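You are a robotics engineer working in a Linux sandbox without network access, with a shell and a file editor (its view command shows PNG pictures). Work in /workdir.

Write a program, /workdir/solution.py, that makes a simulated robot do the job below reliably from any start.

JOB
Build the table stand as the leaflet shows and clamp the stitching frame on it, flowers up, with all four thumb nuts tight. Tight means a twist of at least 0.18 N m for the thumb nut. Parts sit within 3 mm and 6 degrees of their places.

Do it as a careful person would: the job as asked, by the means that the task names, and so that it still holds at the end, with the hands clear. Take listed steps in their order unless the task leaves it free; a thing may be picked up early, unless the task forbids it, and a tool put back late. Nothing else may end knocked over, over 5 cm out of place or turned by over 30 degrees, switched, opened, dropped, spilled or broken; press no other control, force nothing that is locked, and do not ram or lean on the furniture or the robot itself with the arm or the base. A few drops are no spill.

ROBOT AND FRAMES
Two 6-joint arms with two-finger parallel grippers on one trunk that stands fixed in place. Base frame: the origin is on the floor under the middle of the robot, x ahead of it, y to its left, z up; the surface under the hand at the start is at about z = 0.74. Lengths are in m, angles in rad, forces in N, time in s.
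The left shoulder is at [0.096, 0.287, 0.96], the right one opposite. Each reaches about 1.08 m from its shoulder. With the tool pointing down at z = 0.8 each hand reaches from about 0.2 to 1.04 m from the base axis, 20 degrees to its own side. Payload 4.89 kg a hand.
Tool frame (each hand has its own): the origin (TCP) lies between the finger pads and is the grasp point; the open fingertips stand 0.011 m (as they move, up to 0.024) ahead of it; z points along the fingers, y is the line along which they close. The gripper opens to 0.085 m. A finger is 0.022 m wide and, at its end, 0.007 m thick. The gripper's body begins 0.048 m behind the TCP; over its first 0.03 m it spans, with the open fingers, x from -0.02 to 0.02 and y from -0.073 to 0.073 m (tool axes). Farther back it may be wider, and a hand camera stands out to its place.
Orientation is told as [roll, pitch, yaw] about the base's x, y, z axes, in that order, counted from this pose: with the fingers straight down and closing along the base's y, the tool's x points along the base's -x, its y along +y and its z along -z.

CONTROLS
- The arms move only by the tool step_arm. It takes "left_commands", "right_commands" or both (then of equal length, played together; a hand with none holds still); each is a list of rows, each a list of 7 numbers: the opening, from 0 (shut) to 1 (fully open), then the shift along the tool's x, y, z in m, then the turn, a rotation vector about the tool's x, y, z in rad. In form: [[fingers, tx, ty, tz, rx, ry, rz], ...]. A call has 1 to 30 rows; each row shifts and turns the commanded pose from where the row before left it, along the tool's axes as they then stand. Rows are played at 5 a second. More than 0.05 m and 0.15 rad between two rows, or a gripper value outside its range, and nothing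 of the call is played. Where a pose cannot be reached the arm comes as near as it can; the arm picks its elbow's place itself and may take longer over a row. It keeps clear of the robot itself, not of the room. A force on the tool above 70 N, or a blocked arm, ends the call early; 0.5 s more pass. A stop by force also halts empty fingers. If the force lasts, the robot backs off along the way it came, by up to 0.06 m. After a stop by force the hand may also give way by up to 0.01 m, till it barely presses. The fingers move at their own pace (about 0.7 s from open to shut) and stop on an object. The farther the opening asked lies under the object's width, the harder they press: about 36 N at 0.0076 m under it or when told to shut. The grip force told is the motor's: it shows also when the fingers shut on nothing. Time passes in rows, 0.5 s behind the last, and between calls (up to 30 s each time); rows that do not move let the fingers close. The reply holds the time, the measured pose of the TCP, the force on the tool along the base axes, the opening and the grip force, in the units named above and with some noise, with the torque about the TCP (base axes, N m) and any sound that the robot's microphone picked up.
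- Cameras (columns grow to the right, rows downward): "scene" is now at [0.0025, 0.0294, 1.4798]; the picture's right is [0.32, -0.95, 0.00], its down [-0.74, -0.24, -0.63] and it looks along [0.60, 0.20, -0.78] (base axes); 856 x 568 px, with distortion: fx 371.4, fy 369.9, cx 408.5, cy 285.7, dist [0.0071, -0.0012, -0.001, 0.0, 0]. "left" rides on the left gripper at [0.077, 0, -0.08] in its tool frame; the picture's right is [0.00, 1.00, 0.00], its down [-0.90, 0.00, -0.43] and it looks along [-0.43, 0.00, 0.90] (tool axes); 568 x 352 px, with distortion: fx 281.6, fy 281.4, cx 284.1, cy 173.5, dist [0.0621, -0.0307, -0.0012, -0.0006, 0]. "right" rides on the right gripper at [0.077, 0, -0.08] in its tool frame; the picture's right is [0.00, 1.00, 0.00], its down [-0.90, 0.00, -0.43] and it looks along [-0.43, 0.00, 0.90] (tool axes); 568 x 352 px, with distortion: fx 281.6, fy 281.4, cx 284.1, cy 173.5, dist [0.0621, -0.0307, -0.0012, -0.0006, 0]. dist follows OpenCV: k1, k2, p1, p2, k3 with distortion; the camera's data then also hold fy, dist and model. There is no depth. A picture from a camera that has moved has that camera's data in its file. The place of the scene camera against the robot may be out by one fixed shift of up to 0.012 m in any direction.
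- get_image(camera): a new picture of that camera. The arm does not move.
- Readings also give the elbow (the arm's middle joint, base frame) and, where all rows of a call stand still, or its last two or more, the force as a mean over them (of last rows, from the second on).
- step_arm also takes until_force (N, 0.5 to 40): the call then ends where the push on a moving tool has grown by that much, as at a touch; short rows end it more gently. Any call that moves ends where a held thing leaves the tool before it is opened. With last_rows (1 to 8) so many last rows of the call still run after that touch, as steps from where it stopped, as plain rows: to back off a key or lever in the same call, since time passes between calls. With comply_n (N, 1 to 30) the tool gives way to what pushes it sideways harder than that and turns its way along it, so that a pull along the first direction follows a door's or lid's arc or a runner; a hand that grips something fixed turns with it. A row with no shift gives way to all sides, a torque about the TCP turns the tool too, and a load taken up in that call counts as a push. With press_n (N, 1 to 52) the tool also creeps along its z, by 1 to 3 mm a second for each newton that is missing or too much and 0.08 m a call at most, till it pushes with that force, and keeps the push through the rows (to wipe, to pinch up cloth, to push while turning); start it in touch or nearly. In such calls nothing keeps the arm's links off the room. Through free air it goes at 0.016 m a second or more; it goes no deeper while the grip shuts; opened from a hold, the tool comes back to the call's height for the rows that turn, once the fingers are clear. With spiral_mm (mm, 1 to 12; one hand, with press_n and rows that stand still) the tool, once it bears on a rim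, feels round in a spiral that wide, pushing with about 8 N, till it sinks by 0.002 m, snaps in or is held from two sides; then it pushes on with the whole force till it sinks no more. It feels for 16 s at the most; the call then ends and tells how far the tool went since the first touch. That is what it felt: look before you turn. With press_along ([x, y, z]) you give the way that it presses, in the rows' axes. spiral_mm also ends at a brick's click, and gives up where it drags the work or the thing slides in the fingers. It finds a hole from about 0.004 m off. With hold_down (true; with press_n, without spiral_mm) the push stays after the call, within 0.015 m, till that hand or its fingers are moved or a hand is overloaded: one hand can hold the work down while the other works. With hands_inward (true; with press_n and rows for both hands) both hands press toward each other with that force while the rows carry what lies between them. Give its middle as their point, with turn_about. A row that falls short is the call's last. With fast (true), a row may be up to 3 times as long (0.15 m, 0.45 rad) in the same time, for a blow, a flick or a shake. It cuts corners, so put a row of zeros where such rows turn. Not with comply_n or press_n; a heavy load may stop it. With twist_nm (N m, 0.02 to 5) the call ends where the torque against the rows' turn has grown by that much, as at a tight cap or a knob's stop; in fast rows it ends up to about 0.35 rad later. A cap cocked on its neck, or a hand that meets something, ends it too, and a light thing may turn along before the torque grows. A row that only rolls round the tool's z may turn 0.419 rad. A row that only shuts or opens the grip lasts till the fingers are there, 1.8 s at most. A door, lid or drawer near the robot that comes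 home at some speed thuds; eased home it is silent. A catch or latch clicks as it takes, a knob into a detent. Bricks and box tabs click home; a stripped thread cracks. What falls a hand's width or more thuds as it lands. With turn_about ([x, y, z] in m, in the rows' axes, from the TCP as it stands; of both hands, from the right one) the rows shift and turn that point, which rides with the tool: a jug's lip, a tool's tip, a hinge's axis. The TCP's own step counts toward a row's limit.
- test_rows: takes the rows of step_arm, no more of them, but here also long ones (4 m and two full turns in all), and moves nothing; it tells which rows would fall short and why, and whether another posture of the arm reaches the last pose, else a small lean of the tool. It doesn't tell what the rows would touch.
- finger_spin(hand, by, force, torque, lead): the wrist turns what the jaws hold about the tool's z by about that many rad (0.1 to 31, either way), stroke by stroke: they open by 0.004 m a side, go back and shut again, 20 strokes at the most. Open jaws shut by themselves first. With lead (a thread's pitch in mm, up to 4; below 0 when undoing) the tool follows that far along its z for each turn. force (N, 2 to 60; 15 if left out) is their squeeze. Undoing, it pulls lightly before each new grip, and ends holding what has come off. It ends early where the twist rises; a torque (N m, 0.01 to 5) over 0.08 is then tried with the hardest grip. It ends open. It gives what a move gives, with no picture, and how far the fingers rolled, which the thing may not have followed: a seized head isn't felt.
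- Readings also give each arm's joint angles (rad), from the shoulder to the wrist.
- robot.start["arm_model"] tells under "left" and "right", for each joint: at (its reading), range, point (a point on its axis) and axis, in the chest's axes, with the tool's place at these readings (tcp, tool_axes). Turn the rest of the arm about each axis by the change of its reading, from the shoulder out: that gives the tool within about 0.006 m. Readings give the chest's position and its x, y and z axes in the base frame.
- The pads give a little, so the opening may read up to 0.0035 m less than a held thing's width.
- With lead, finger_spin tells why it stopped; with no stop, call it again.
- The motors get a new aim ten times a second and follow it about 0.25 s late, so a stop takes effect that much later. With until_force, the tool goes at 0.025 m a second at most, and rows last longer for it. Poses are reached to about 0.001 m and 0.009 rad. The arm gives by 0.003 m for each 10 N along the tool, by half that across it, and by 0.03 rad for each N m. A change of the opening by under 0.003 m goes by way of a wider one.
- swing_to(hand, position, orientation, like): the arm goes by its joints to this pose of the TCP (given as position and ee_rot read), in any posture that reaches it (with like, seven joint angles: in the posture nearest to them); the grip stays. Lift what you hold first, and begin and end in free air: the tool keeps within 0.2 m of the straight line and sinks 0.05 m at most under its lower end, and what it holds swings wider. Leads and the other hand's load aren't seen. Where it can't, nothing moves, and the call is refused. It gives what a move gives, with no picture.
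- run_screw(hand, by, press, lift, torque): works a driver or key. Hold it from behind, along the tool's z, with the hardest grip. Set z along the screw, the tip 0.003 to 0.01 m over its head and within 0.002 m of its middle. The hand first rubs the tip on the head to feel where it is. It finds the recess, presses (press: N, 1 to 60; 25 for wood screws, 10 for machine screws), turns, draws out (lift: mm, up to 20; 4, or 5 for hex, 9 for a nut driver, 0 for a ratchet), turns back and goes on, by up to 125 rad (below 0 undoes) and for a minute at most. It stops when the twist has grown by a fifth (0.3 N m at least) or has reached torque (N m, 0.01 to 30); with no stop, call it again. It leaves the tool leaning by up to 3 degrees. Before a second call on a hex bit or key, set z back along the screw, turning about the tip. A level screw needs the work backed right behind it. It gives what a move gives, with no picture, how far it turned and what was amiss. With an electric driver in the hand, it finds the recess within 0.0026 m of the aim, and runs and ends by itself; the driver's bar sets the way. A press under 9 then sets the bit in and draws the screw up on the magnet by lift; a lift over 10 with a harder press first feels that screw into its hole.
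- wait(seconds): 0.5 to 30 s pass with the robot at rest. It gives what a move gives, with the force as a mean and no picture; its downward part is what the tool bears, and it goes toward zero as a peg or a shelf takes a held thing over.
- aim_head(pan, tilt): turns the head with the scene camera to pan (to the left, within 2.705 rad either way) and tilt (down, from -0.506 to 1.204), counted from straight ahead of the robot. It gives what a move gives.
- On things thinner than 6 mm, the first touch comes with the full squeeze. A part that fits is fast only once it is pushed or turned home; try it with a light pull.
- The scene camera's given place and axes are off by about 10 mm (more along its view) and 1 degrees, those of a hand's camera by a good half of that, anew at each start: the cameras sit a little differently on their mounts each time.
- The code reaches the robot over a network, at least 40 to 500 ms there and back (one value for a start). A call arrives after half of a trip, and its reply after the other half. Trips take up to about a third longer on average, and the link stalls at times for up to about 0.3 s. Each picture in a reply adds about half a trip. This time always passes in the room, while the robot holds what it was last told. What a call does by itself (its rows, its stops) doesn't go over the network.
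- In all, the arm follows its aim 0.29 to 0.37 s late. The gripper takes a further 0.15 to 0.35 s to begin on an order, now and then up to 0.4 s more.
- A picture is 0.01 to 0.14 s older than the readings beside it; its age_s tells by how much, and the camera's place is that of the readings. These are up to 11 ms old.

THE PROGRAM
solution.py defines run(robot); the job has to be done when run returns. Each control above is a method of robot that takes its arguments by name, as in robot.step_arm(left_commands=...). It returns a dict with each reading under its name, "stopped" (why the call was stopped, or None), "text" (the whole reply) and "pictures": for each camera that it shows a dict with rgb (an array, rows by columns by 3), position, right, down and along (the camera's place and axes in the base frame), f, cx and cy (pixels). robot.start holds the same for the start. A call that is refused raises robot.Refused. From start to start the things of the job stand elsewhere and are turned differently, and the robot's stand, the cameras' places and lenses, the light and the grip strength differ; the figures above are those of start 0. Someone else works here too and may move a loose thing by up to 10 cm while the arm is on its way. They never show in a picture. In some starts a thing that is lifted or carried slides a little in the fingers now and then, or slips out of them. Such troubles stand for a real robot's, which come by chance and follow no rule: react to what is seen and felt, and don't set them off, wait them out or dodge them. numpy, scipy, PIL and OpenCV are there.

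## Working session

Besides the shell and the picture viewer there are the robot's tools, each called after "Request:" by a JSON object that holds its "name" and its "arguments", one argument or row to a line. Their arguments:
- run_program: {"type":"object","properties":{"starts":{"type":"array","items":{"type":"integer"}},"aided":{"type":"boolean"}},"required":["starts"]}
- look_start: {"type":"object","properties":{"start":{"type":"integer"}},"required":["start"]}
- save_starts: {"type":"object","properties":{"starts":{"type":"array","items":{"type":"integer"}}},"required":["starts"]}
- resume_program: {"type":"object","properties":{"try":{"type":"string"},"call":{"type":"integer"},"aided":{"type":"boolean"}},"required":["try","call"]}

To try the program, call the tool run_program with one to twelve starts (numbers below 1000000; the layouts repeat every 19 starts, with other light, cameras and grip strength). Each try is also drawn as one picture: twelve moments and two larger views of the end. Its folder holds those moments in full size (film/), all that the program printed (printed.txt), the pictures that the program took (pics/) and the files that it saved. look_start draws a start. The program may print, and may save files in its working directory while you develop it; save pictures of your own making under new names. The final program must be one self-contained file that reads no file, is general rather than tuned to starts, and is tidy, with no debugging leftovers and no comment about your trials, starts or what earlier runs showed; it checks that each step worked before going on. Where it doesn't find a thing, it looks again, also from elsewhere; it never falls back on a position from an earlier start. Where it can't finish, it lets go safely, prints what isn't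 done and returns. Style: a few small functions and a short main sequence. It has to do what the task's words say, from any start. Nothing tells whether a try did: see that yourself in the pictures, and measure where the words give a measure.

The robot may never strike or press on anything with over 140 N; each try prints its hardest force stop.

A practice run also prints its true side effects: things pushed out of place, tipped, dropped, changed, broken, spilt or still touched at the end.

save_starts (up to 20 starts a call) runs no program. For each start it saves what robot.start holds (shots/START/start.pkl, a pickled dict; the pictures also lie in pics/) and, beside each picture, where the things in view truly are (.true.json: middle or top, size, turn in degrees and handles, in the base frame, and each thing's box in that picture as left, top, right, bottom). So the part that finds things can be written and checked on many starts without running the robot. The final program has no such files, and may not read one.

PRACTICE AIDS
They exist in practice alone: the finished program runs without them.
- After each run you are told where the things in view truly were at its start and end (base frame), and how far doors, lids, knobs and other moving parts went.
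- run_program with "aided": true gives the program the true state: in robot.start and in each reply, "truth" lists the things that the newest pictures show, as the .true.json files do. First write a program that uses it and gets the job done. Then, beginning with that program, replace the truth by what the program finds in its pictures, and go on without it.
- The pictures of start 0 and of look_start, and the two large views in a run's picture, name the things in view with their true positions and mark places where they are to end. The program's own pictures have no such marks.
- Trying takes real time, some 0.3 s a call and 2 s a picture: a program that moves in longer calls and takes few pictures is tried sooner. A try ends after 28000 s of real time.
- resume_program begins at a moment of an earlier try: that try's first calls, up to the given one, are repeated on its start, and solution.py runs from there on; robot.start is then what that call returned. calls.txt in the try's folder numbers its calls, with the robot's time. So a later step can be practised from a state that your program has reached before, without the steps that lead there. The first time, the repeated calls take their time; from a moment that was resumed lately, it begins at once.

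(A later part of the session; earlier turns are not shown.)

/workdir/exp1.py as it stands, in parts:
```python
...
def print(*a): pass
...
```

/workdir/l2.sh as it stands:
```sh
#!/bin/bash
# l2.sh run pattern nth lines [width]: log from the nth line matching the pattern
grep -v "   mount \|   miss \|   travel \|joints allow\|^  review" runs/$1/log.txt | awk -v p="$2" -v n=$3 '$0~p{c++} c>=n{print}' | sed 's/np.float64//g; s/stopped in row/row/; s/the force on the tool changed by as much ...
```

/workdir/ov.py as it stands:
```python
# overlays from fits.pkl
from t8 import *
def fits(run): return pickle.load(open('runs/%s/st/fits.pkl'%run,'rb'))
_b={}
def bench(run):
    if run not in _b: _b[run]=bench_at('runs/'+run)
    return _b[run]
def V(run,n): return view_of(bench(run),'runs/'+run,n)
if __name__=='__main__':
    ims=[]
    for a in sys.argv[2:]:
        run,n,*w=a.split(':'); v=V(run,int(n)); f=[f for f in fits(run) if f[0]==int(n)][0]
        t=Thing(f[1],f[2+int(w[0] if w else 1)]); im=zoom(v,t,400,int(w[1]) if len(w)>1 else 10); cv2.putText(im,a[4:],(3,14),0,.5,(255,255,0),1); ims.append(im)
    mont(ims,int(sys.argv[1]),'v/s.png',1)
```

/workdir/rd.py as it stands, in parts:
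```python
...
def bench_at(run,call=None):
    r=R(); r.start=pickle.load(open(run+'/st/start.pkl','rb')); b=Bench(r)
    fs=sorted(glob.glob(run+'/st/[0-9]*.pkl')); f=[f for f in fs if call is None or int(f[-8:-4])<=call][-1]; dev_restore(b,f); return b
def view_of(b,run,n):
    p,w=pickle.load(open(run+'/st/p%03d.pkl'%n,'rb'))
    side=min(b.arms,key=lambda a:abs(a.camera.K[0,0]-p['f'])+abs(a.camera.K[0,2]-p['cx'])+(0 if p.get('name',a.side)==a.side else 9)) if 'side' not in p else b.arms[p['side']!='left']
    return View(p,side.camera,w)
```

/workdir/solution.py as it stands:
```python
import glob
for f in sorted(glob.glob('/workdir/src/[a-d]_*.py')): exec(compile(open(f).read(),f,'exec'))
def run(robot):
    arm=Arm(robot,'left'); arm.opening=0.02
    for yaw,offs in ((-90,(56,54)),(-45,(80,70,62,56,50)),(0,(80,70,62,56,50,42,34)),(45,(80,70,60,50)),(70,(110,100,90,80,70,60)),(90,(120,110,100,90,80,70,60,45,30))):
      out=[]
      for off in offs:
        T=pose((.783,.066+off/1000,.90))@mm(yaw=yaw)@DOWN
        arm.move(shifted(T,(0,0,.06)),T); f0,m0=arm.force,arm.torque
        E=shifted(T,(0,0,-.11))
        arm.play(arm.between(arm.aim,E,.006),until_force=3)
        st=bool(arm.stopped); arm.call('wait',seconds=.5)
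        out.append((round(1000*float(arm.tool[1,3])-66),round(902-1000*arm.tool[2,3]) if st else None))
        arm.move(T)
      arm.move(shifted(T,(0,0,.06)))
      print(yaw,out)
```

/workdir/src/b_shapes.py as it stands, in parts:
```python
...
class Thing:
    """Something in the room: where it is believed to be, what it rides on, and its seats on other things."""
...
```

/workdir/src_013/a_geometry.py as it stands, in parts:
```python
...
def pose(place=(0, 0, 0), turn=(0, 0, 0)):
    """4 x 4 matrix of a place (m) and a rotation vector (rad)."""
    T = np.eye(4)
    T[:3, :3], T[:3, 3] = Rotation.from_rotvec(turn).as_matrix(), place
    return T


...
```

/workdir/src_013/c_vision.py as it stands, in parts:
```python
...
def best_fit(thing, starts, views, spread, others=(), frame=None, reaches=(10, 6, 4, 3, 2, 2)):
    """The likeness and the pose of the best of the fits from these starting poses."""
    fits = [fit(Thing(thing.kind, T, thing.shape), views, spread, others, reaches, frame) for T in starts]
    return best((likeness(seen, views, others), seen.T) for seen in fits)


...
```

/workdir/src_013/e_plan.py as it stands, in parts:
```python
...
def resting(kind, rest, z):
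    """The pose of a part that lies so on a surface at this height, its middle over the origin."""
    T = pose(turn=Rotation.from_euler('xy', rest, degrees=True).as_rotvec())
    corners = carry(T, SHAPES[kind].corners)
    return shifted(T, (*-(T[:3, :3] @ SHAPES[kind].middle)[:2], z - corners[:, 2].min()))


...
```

```bash
cd /workdir; export OMP_NUM_THREADS=1 OPENBLAS_NUM_THREADS=1; cat > a.py <<'E'
from ov import *
run='013_start28'; b=bench_at('runs/'+run); vs=[view_of(b,'runs/'+run,n) for n in (31,32,33,34,35)]
res=[]
for a in (90,105,120,135,150):
  for yaw in range(0,360,45):
    for xy in ((.576,-.084),(.59,-.084),(.576,-.07),(.59,-.1),(.576,-.1),(.59,-.07)):
        T=pose((*xy,0),UP*np.radians(yaw))@resting('pincushion',(a,0),.739)
        res.append((*best_fit(Thing('pincushion',T),[T],vs,FLAT),a))
res.sort(key=lambda r:-r[0])
for s,T,a in res[:5]: print(round(s,2),a,pp(T))
s,T=best_fit(Thing('pincushion',res[0][1]),[res[0][1]],vs,(.004,.004,.003,.3,.3,.3)); print(s,pp(T),np.degrees(np.arccos(T[2,2])),Thing('pincushion',T).low)
E
python a.py; ./l2.sh 013_start16 '^card' 1 16 150
```

```text
0.06 90 [583.6, -46.7, 759.0, 90.0, 0.0, 10.1]
0.05 120 [602.5, -80.9, 772.8, 120.0, -0.0, -178.6]
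0.05 135 [581.9, -55.1, 778.3, 135.0, 0.0, -11.8]
0.05 135 [581.7, -55.4, 778.3, 135.0, 0.0, -14.3]
0.04 120 [581.4, -58.9, 772.8, 120.0, 0.0, 70.7]
0.05823406172162705 [581.8, -49.1, 762.5, 86.1, -3.2, 17.8] 86.13790724339069 [ 0.57 -0.09  0.74]
card [0, 122, 152, 0, 0, 0] True 0.1 right [789.8, -169, 747.6, 0, 0, -90.7] [-0, 0, 68.3, 180, 0, 180] 0.019 
<p89 c383>  seen 0.76 [2.1, -1.6, 0, -0, 0, -0.1]
  gripped 1.6 of 1.5 [ 2.   0.4 -0.5] 1567.3
<p90 c388>  in hand 0.74 [-1.4, 0.2, 0, -0, 0, 0.1] of 0.74 0.75 0.8
  stand 0.74 553 [0.12, 0.02, 0, 0, 0, 0.02]
  seat 0.82 131 [-0.15, 0.39, -0, 0, 0, 0.08]
    peck 0 [-1.36, -0.12, 8.9, -0.07, 0.91, 0.23] F [-2.4  0.4  8. ] M [-0.05  0.58 -0.07] 1579.1
    peck 1 [-3.06, 0.18, 9.2, -0.13, 0.91, 0.23] F [-2.4 -0.7  8.3] M [-0.06  0.48  0.01] 1582.6
    peck 2 [-1.06, -0.72, 9.7, -0.02, 0.4, 0.23] F [-1.   0.7  7.3] M [0.01 0.23 0.01] 1586.2
    peck 3 [0.24, 1.08, 9.7, -0.16, 0.67, 0.23] F [-0.7 -0.5  5.9] M [-0.06  0.45  0.  ] 1589.8
    peck 4 [-2.86, -0.22, 9.8, -0.11, 0.68, 0.23] F [-1.4  0.3  7.2] M [-0.03  0.44  0.02] 1593.3
    peck 5 [0.74, -0.42, 9.7, -0.14, 0.39, 0.23] F [-1.2 -0.5  4.8] M [-0.02  0.24 -0.01] 1596.9
   stopped row 2 (right hand): it sank and bears again, or is held from two sides; the commanded pos [ 0.  -0.3  0.4] [654.9, 89.6, 959.2, -179.8, 4, 
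    lower [0.1, 0.05, -1, 0, 0, -0] [-0.5  0.6  2.7] [-0.02  0.   -0.01] 1619.4
<p91 c407>  placed card 0.85 [0.3, 0.8, 0, 0, 0, 0.7] of 0.85 0.87
==== call 407 cpu 97 real 2192
```

```bash
cd /workdir && wc -l src/*.py && cat build.py ed.py
```

```text
   70 src/a_geometry.py
   46 src/a_log.py
  194 src/b_shapes.py
  297 src/c_vision.py
  157 src/d_arm.py
  157 src/e_plan.py
  221 src/f_bench.py
  373 src/g_job.py
 1515 total
import glob,sys,re
src=''.join(open(f).read() for f in sorted(glob.glob('/workdir/src/[a-z]_*.py')))
args=dict(a.split('=',1) for a in sys.argv[1:] if '=' in a)
if 'final' in sys.argv:
    src=''.join(l for l in src.splitlines(True) if not l.rstrip().endswith('# dev') and not l.lstrip().startswith('log('))
else:
    src=src.replace("[], [0, 0], None, None  # dev","[], [0, 0], %r, %r  # dev"%(args.get('stop'),args.get('resume')))
src=src.replace('TRACE, DEV = [], {}','TRACE, DEV = [], '+args.get('dev','{}'))
if 'final' in sys.argv: src=src.replace('dev_offset(measure_seat(bench, view, held, seat))','measure_seat(bench, view, held, seat)').replace('\n        bench.get_to_know()','\n    bench.get_to_know()')
compile(src,'solution.py','exec'); open('/workdir/solution.py','w').write(src); print(len(src.splitlines()),'lines')
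def sub(f,a,b):
    f='/workdir/src/'+f if '/' not in f else f
    s=open(f).read(); assert s.count(a)==1,(f,a,s.count(a)); open(f,'w').write(s.replace(a,b))
def cut(f,a,b,new):
    f='/workdir/src/'+f; s=open(f).read(); i=s.index(a); j=s.index(b,i) if b else len(s); open(f,'w').write(s[:i]+new+s[j:])
```

```bash
cd /workdir && cat src/a_geometry.py src/a_log.py src/b_shapes.py
```

```text
import collections
import contextlib
import functools
import itertools

import cv2
import numpy as np
from scipy.spatial.transform import Rotation

inv, norm = np.linalg.inv, np.linalg.norm
UP = np.array([0.0, 0.0, 1.0])
TABLE = 0.74


# ---------------------------------------------------------------- poses

def pose(place=(0, 0, 0), turn=(0, 0, 0)):
    """4 x 4 matrix of a place (m) and a rotation vector (rad)."""
    T = np.eye(4)
    T[:3, :3], T[:3, 3] = Rotation.from_rotvec(turn).as_matrix(), place
    return T


def mm(x=0, y=0, z=0, yaw=0):
    """Pose from millimetres and degrees about z."""
    return pose(np.array([x, y, z]) / 1000, UP * np.radians(yaw))


def turn_of(T):
    return Rotation.from_matrix(T[:3, :3]).as_rotvec()


def carry(T, points):
    """Points carried by one pose or by a stack of poses."""
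    return points @ np.swapaxes(T[..., :3, :3], -1, -2) + T[..., None, :3, 3]


def shifted(T, by):
    T = T.copy()
    T[..., :3, 3] += by
    return T


def unit(v):
    return v / (norm(v, axis=-1, keepdims=True) + 1e-12)


def wrap(angle):
    return (angle + np.pi) % (2 * np.pi) - np.pi


def cross(a, b):
    return a[..., [1, 2, 0]] * b[..., [2, 0, 1]] - a[..., [2, 0, 1]] * b[..., [1, 2, 0]]


def level(heading):
    return np.cos(np.subtract.outer(heading, (0, np.pi / 2, 0))) * (1, 1, 0)


def lean_of(T):
    """How far the z axis is from plumb."""
    return np.arccos(np.minimum(abs(T[..., 2, 2]), 1))


def best(entries):
    """Of tuples that begin with a score, the one with the highest."""
    return max(entries, key=lambda entry: entry[0])


DOWN = pose(turn=(0, np.pi, 0))
import os, pickle, time  # dev
np.set_printoptions(precision=2, suppress=True, linewidth=200)  # dev
LOG, CALLS, STOP_AT, RESUME = [], [0, 0], None, None  # dev
def log(*a, level=1):  # dev
    if LOG: print(*a, file=LOG[0], flush=True)  # dev
def pp(T, n=1): return np.r_[T[:3, 3] * 1000, np.degrees(Rotation.from_matrix(T[:3, :3]).as_euler('xyz'))].round(n).tolist()  # dev
def tail(r): return [l for l in r['text'].split('\n') if not l.startswith(('left_', 'right_', 'chest', 'head', 'time_s'))]  # dev
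class Counting:  # dev
    def __init__(s, robot): s.r, s.start, s.Refused = robot, robot.start, robot.Refused  # dev
    def __getattr__(s, name):  # dev
        def call(**k):  # dev
            r = getattr(s.r, name)(**k); CALLS[0] += 1  # dev
            if r.get('time_s', 0) > DEV.get('cap', 2600): raise RuntimeError('cap')  # dev
            if name != 'get_image' and (odd := [l for l in tail(r) if l.strip() and not l.startswith(('stopped', 'fingers rolled', 'strokes'))]): log('   TEXT', name, odd)  # dev
            return r  # dev
        return call  # dev
def dev_start(robot):  # dev
    DEV.update(DEV.get(int(os.getcwd().split('start')[-1].split('_')[0]) if 'start' in os.getcwd() else -1, {}))  # dev
    LOG.append(open('log.txt', 'w')); os.makedirs('st', exist_ok=True); CALLS.append(time.time())  # dev
    if RESUME: robot.start = {**pickle.load(open(os.path.dirname(RESUME) + '/start.pkl', 'rb')), 'now': robot.start}  # dev
    pickle.dump({k: v for k, v in robot.start.items() if k != 'now'}, open('st/start.pkl', 'wb'))  # dev
    return Counting(robot)  # dev
def dev_save(b, tag):  # dev
    log('==== call', CALLS[0], 'cpu', round(time.process_time()), 'real', round(time.time() - CALLS[2]))  # dev
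    pickle.dump(TRACE, open('st/trace.pkl', 'wb'))  # dev
    pickle.dump(([(t.T, t.on and b.all.index(t.on), t in b.lost, {b.all.index(k): v for k, v in t.seats.items()}) for t in b.all], b.spots, [(a.aim, a.opening, a.parked, a.camera.fix, a.camera.tints) for a in b.arms], CALLS[0]), open('st/%04d.pkl' % CALLS[0], 'wb'))  # dev
def dev_restore(b, path=None):  # dev
    if not (path or RESUME): return False  # dev
    things, b.spots, arms, CALLS[0] = pickle.load(open(path or RESUME, 'rb')); b.lost = []  # dev
    for t, (T, on, lost, *seats) in zip(b.all, things): t.move_to(T); t.seats = {b.all[k]: v for k, v in seats[0].items()} if seats else t.seats; t.on = None if on is None else b.all[on]; b.lost += [t] * lost  # dev
    for a, s in zip(b.arms, arms):  # dev
        a.aim, a.opening, a.parked, a.camera.fix, a.camera.tints = s  # dev
        if 'left_position' in a.robot.start.get('now', {}): a.note(a.robot.start['now'])  # dev
    return True  # dev
TRACE, DEV = [], {}  # dev
def dev_offset(T): return shifted(T, DEV.get('offset', 0) / 1000 * level(np.random.rand() * 7))  # dev
def dev_drop(b):  # dev
    if b.held.kind in DEV.get('drop', {}):  # dev
        x, y, z = DEV['drop'].pop(b.held.kind); b.go(shifted(b.arm.aim, (0, 0, 0.1))); b.go(shifted(b.arm.aim, (x, y, z - 0.1))); b.arm.grip(b.arm.gripped + .02); b.arm.grip(0); raise Setback('dev drop')  # dev
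def dev_end(b):  # dev
    for place in STEPS[6][1] * DEV.get('retorque', 0): tighten(b, b.mounted('thumb nut', place), place)  # dev
def dev_trace(a, poses, options): TRACE.append((a.side, a.time, np.array(poses), options, a.tool, a.force, a.stopped))  # dev
FITS = []  # dev
def dev_fit(a, b, others): FITS.append((CALLS[1], a.kind, a.T, b, b, [(o.kind, o.T) for o in others])); LOG and pickle.dump(FITS, open('st/fits.pkl', 'wb'))  # dev
def dev_view(view, side):  # dev
    if LOG: CALLS[1] += 1; log('      pic', CALLS[1], 'call', CALLS[0]); pickle.dump(({**view.picture, 'side': side}, view.width), open('st/p%03d.pkl' % CALLS[1], 'wb'))  # dev


# ---------------------------------------------------------------- shapes

def rect(width, depth):
    return np.array([[-1, -1], [1, -1], [1, 1], [-1, 1]]) * (width / 2, depth / 2)


def disc(diameter, sides=20):
    a = np.arange(sides) * 2 * np.pi / sides
    return np.c_[np.cos(a), np.sin(a)] * diameter / 2


def solid(colour, outline, *rings, at=(0, 0)):
    """A convex outline (mm) drawn through heights, each given as z or as (z, scale)."""
    rings = [ring if isinstance(ring, tuple) else (ring, 1) for ring in rings]
    return colour, np.array([np.c_[outline * s + at, np.full(len(outline), z)] for z, s in rings]) / 1000


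def mark(outline, z, at=(0, 0)):
    """The rim of a hole in a top face."""
    return solid(None, outline, z, at=at)[1][0]


class Shape:
    """Convex solids and marks, with points along their edges and inside them."""

    def __init__(self, solids, marks=(), step=0.002, below=np.inf):
        self.solids, self.marks = solids, marks
        self.colours = np.array([colour for colour, _ in solids])
        planes, edges, inner = [], [], []
        for k, (colour, V) in enumerate(solids):
            W = np.roll(V, -1, 1)
            side = unit(np.cross((W - V)[:-1], V[1:] - V[:-1]))
            cap = np.tile(unit(np.cross(V[0, 1] - V[0, 0], V[0, 2] - V[0, 1])), (1, V.shape[1], 1))
            faces = np.concatenate([-cap, side, cap])
            flat = np.concatenate([faces, -(faces * np.concatenate([V[:1], V])).sum(2, keepdims=True)], 2)
            planes.append(np.r_[flat[0, :1], flat[1:-1].reshape(-1, 4), flat[-1, :1]])
            for edge in ((V, W, faces[:-1], faces[1:]), (V[:-1], V[1:], np.roll(side, 1, 1), side)):
                edge = np.concatenate(edge, 2).reshape(-1, 12)
                edges += [np.c_[edge, np.full(len(edge), k)]] * (colour not in ('flower', 'hole', 'table'))
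            ring = V[len(V) // 2:][0, ::max(1, V.shape[1] // 4)]
            inner.append(np.concatenate([ring + (V.mean((0, 1)) - ring) * s for s in (0.3, 0.7)]))
        edges += [np.c_[V, np.roll(V, -1, 0), np.tile([*UP, *UP, -1], (len(V), 1))] for V in marks]
        self.planes, self.first = np.concatenate(planes), np.cumsum([0] + [len(p) for p in planes[:-1]])
        self.inner = np.concatenate(inner)
        self.corners = np.concatenate([V.reshape(-1, 3) for _, V in solids])
        self.middle = (self.corners.min(0) + self.corners.max(0)) / 2
        self.radius = norm(self.corners - self.middle, axis=1).max()
        self.sample(np.concatenate(edges), step, below)

    def sample(self, edges, step, below):
        lengths = norm(edges[:, 3:6] - edges[:, :3], axis=1)
        counts = np.maximum(1, np.round(lengths / np.where(edges[:, 12] < 0, min(step, 0.003), step))).astype(int)
        share = np.concatenate([(np.arange(n) + 0.5) / n for n in counts])[:, None]
        edges = np.repeat(edges, counts, 0)
        points = edges[:, :3] * (1 - share) + edges[:, 3:6] * share
        own = edges[:, 12:] == np.arange(len(self.solids))
        bare = ((np.where(own, 1, self.gaps(points)).min(1) > 3e-4) | (edges[:, 12] < 0)) & (points[:, 2] < below)
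        self.points, edges = points[bare], edges[bare]
        self.tangents, self.faces = unit(edges[:, 3:6] - edges[:, :3]), edges[:, 6:12].reshape(-1, 2, 3)
        self.sharp = (self.faces.prod(1).sum(1) < 0.6) | (edges[:, 12] < 0)
        self.skin = np.r_[self.corners, self.points[::max(1, round(0.006 / step))]]

    def gaps(self, points):
        """How far each point lies outside each solid, at least."""
        return np.maximum.reduceat(points @ self.planes[:, :3].T + self.planes[:, 3], self.first, 1)

    def entries(self, eye, points):
        """The share of the way from the eye to each point at which each solid is met, else inf."""
        slope = (points - eye) @ self.planes[:, :3].T
        share = -(self.planes[:, :3] @ eye + self.planes[:, 3] + 1e-4) / np.where(slope == 0, 1e-12, slope)
        enter = np.maximum.reduceat(np.where(slope < 0, share, 0), self.first, 1)
        leave = np.minimum.reduceat(np.where(slope < 0, 1, np.minimum(share, 1)), self.first, 1)
        return np.where(enter < leave, enter, np.inf)

    def edges_from(self, eye):
        """Indices of the edge points that show as lines from there."""
        facing = np.einsum('nk,nfk->nf', eye - self.points, self.faces) > 0
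        i = np.flatnonzero(np.where(self.sharp, facing.any(1), facing.sum(1) == 1))
        return i[self.entries(eye, self.points[i]).min(1) > 1]

    def colours_from(self, eye):
        """The colour that covers each inner point from there."""
        return self.colours[self.entries(eye, self.inner).argmin(1)]


def joined(members, step=0.006):
    """One shape from (shape, pose) pairs."""
    return Shape([(colour, carry(T, V)) for shape, T in members for colour, V in shape.solids],
                 [carry(T, V) for shape, T in members for V in shape.marks], step)


BOTH = (-1, 1)
POSTS = [(115 * x, 97 * y) for y in BOTH for x in BOTH]
LEG_HOLES = (-99.75, -33.25, 33.25, 99.75)
ROUND = ('pincushion', 'thumb nut')
LEAFLET_STEP = solid('table', rect(419, 12), 0, 0.3, at=(0, -141))
SHAPES = {
    'board': Shape([solid('wood', rect(290, 290), 0, 22)],
                   [mark(rect(16.5, 16.5), 22, at) for at in POSTS] +
                   [mark(rect(10.4, 10.4), 22, (0, 122)), mark(rect(82, 44), 22, (-40, -112)),
                    mark(disc(10.8, 12), 22, (55, -112))], 0.008),
    'dish': Shape([solid('teal', rect(77, 39), 0, 2.5)] +
                  [solid('teal', rect(77, 2.4), 1.5, 23.8, at=(0, 19.6 * y)) for y in BOTH] +
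                  [solid('teal', rect(2.4, 39), 1.5, 23.8, at=(38.4 * x, 0)) for x in BOTH], (), 0.003),
    'pincushion': Shape([solid('wood', disc(9.6, 10), 0, 15), solid('wood', disc(40), 15, 29),
                         solid('red', disc(39.8), 29, 32, (36.3, 0.91), (41.3, 0.72), (43.2, 0.45), (44.3, 0.15))], (), 0.003),
    'leg': Shape([solid('wood', rect(16, 16), 0, 15), solid('wood', rect(23.5, 23.5), 15, 104.6),
                  solid('any', disc(5.9, 12), 104.6, 147)], (), 0.003),
    'side bar': Shape([solid('wood', rect(38.8, 38), 0, 16, at=(0, 95.1 * y)) for y in BOTH] +
                      [solid('wood', rect(31.2, 152.2), 0, 12, at=(-3.8, 0)), solid('wood', rect(7.6, 151.8), 0, 19.4, at=(15.6, 0))],
                      [mark(disc(7.7, 12), 16, (-4.5, 97 * y)) for y in BOTH], 0.004),
    'frame': Shape([solid('wood', rect(259.4, 16), 0, 14, at=(0, 66.9 * y)) for y in BOTH] +
                   [solid('wood', rect(15.6, 117.8), 0, 14, at=(121.9 * x, 0)) for x in BOTH] +
                   [solid('white', rect(228.2, 117.8), 0, 3), solid('flower', rect(34, 34), 2, 3.5, at=(-76, -18))], (), 0.006),
    'toe clamp': Shape([solid('wood', rect(23.8, 32), 0, 20, at=(0, 7)), solid('wood', rect(23.8, 14), 10.7, 20, at=(0, -16)),
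                        solid('hole', rect(4, 4), 19.4, 20.4, at=(0, 11))], [mark(disc(7.6, 12), 20, (0, 11))]),
    'thumb nut': Shape([solid('brass', disc(14, 12), 0, 6), solid('brass', disc(25.8), 6, 14.8, (16, 0.91)),
                        solid('hole', rect(3, 3), 15.4, 16.4)], [mark(disc(6.6, 12), 16)]),
    'chart post': Shape([solid('wood', rect(10, 10), 0, 15), solid('wood', rect(15.6, 15.6), 15, 140),
                         solid('wood', rect(101.8, 14), 140, 157)], [mark(rect(92, 2.8), 157)], 0.004),
    'card': Shape([solid('any', rect(89.8, 2.1), 0, 65)], (), 0.003),
    'leg rack': Shape([solid('wood', rect(255.6, 55.6), 0, 20.3)], [mark(rect(18.2, 18.2), 20.3, (x, 0)) for x in LEG_HOLES], 0.005),
    'post rack': Shape([solid('wood', rect(256, 51.8), 0, 20)], [mark(rect(12, 12), 20, (-65.25, 0))], 0.005),
    'holder': Shape([solid('wood', rect(56, 44), 0, 20)], [mark(disc(11.7, 12), 20)], 0.003),
    'leaflet': Shape([solid('white', rect(419, 186) - (0, 40), 0, (266, (1, 0.01))), LEAFLET_STEP], (), 0.008),
}
TIPS = {kind: Shape(SHAPES[kind].solids, (), 0.001, z) for kind, z in (('leg', 0.02), ('chart post', 0.02), ('pincushion', 0.014))}
LEAFLET_FOOT = Shape([solid('white', rect(419, 24), 0, 1, at=(0, -121)), LEAFLET_STEP], (), 0.008)
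RACKS = [[('leg rack', mm())] + [('leg', mm(x, 0, 5)) for x in LEG_HOLES],
         [('post rack', mm()), ('chart post', mm(-65.25, 0, 5)), ('card', mm(69.75, 0, 8))]]


def fingertip(width):
    """How far the fingertips stand ahead of the TCP, in metres."""
    return np.sqrt(0.0575 ** 2 - (width / 2 - 0.0055) ** 2) - 0.033


@functools.lru_cache(None)
def gripper(width_mm):
    """The fingers, the body and the camera, in the tool frame."""
    tip, half = 1000 * fingertip(width_mm / 1000), width_mm / 2
    slices = [(-160, 76, 30, 38), (-92, 76, 0, 42), (-88, 40, 0, 72), (-68, 40, 0, 72),
              (tip - 51, 30, half, half + 32), (tip - 38, 24, half, half + 18), (tip - 20, 22, half, half + 12),
              (tip, 22, half, half + 8)]
    solids = [solid('any', disc(115, 14), -160, -83), solid('any', rect(40, 70), -88, -48),
              solid('any', rect(36, 32), -108, -76, at=(84, 0)), solid('any', rect(40, 32), -130, -77, at=(55, 0))]
    for y in BOTH:
        rings = [np.c_[rect(wide, outer - inner) + (0, y * (outer + inner) / 2), np.full(4, z)] / 1000
                 for z, wide, inner, outer in slices[1:]]
        solids += [('any', np.array(pair)) for pair in zip(rings, rings[1:])]
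    return Shape(solids, (), 0.012)


class Thing:
    """Something in the room: where it is believed to be, what it rides on, and its seats on other things."""

    def __init__(self, kind, T, shape=None, on=None, seats=None):
        self.kind, self.shape, self.on, self.seats = kind, shape or SHAPES[kind], on, seats or {}
        self.move_to(T)

    def move_to(self, T):
        self.T, self.middle = T, T[:3, :3] @ self.shape.middle + T[:3, 3]
        self.skin = carry(T, self.shape.skin)
        self.low, self.high = self.skin.min(0), self.skin.max(0)

    def own(self, points):
        """Points in the thing's own frame."""
        return (points - self.T[:3, 3]) @ self.T[:3, :3]

    def gaps(self, points):
        return self.shape.gaps(self.own(points)).min(1)

    def hides(self, eye, points):
        rays = unit(points - eye)
        near = norm(np.cross(rays, self.middle - eye), axis=1) < self.shape.radius
        if near.any():
            near[near] = self.shape.entries(self.own(eye), self.own(points[near] - 0.002 * rays[near])).min(1) <= 1
        return near

    def overlaps(self, other):
        return self.is_near(other, 0) and (other.gaps(carry(self.T, self.shape.inner)) < 0.0015).mean() > 0.15

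    def gap_to(self, other, enough=0.03):
        """About how far the two lie apart, up to `enough`; below zero where they overlap."""
        return other.gap_from(self.skin, self.gap_from(other.skin, enough)) if self.is_near(other, enough) else enough

    def is_near(self, other, gap):
        return max(*(self.low - other.high), *(other.low - self.high)) < gap

    def gap_from(self, points, enough):
        points = points[((points > self.low - enough) & (points < self.high + enough)).all(1)]
        return min(self.gaps(points).min(), enough) if len(points) else enough
```

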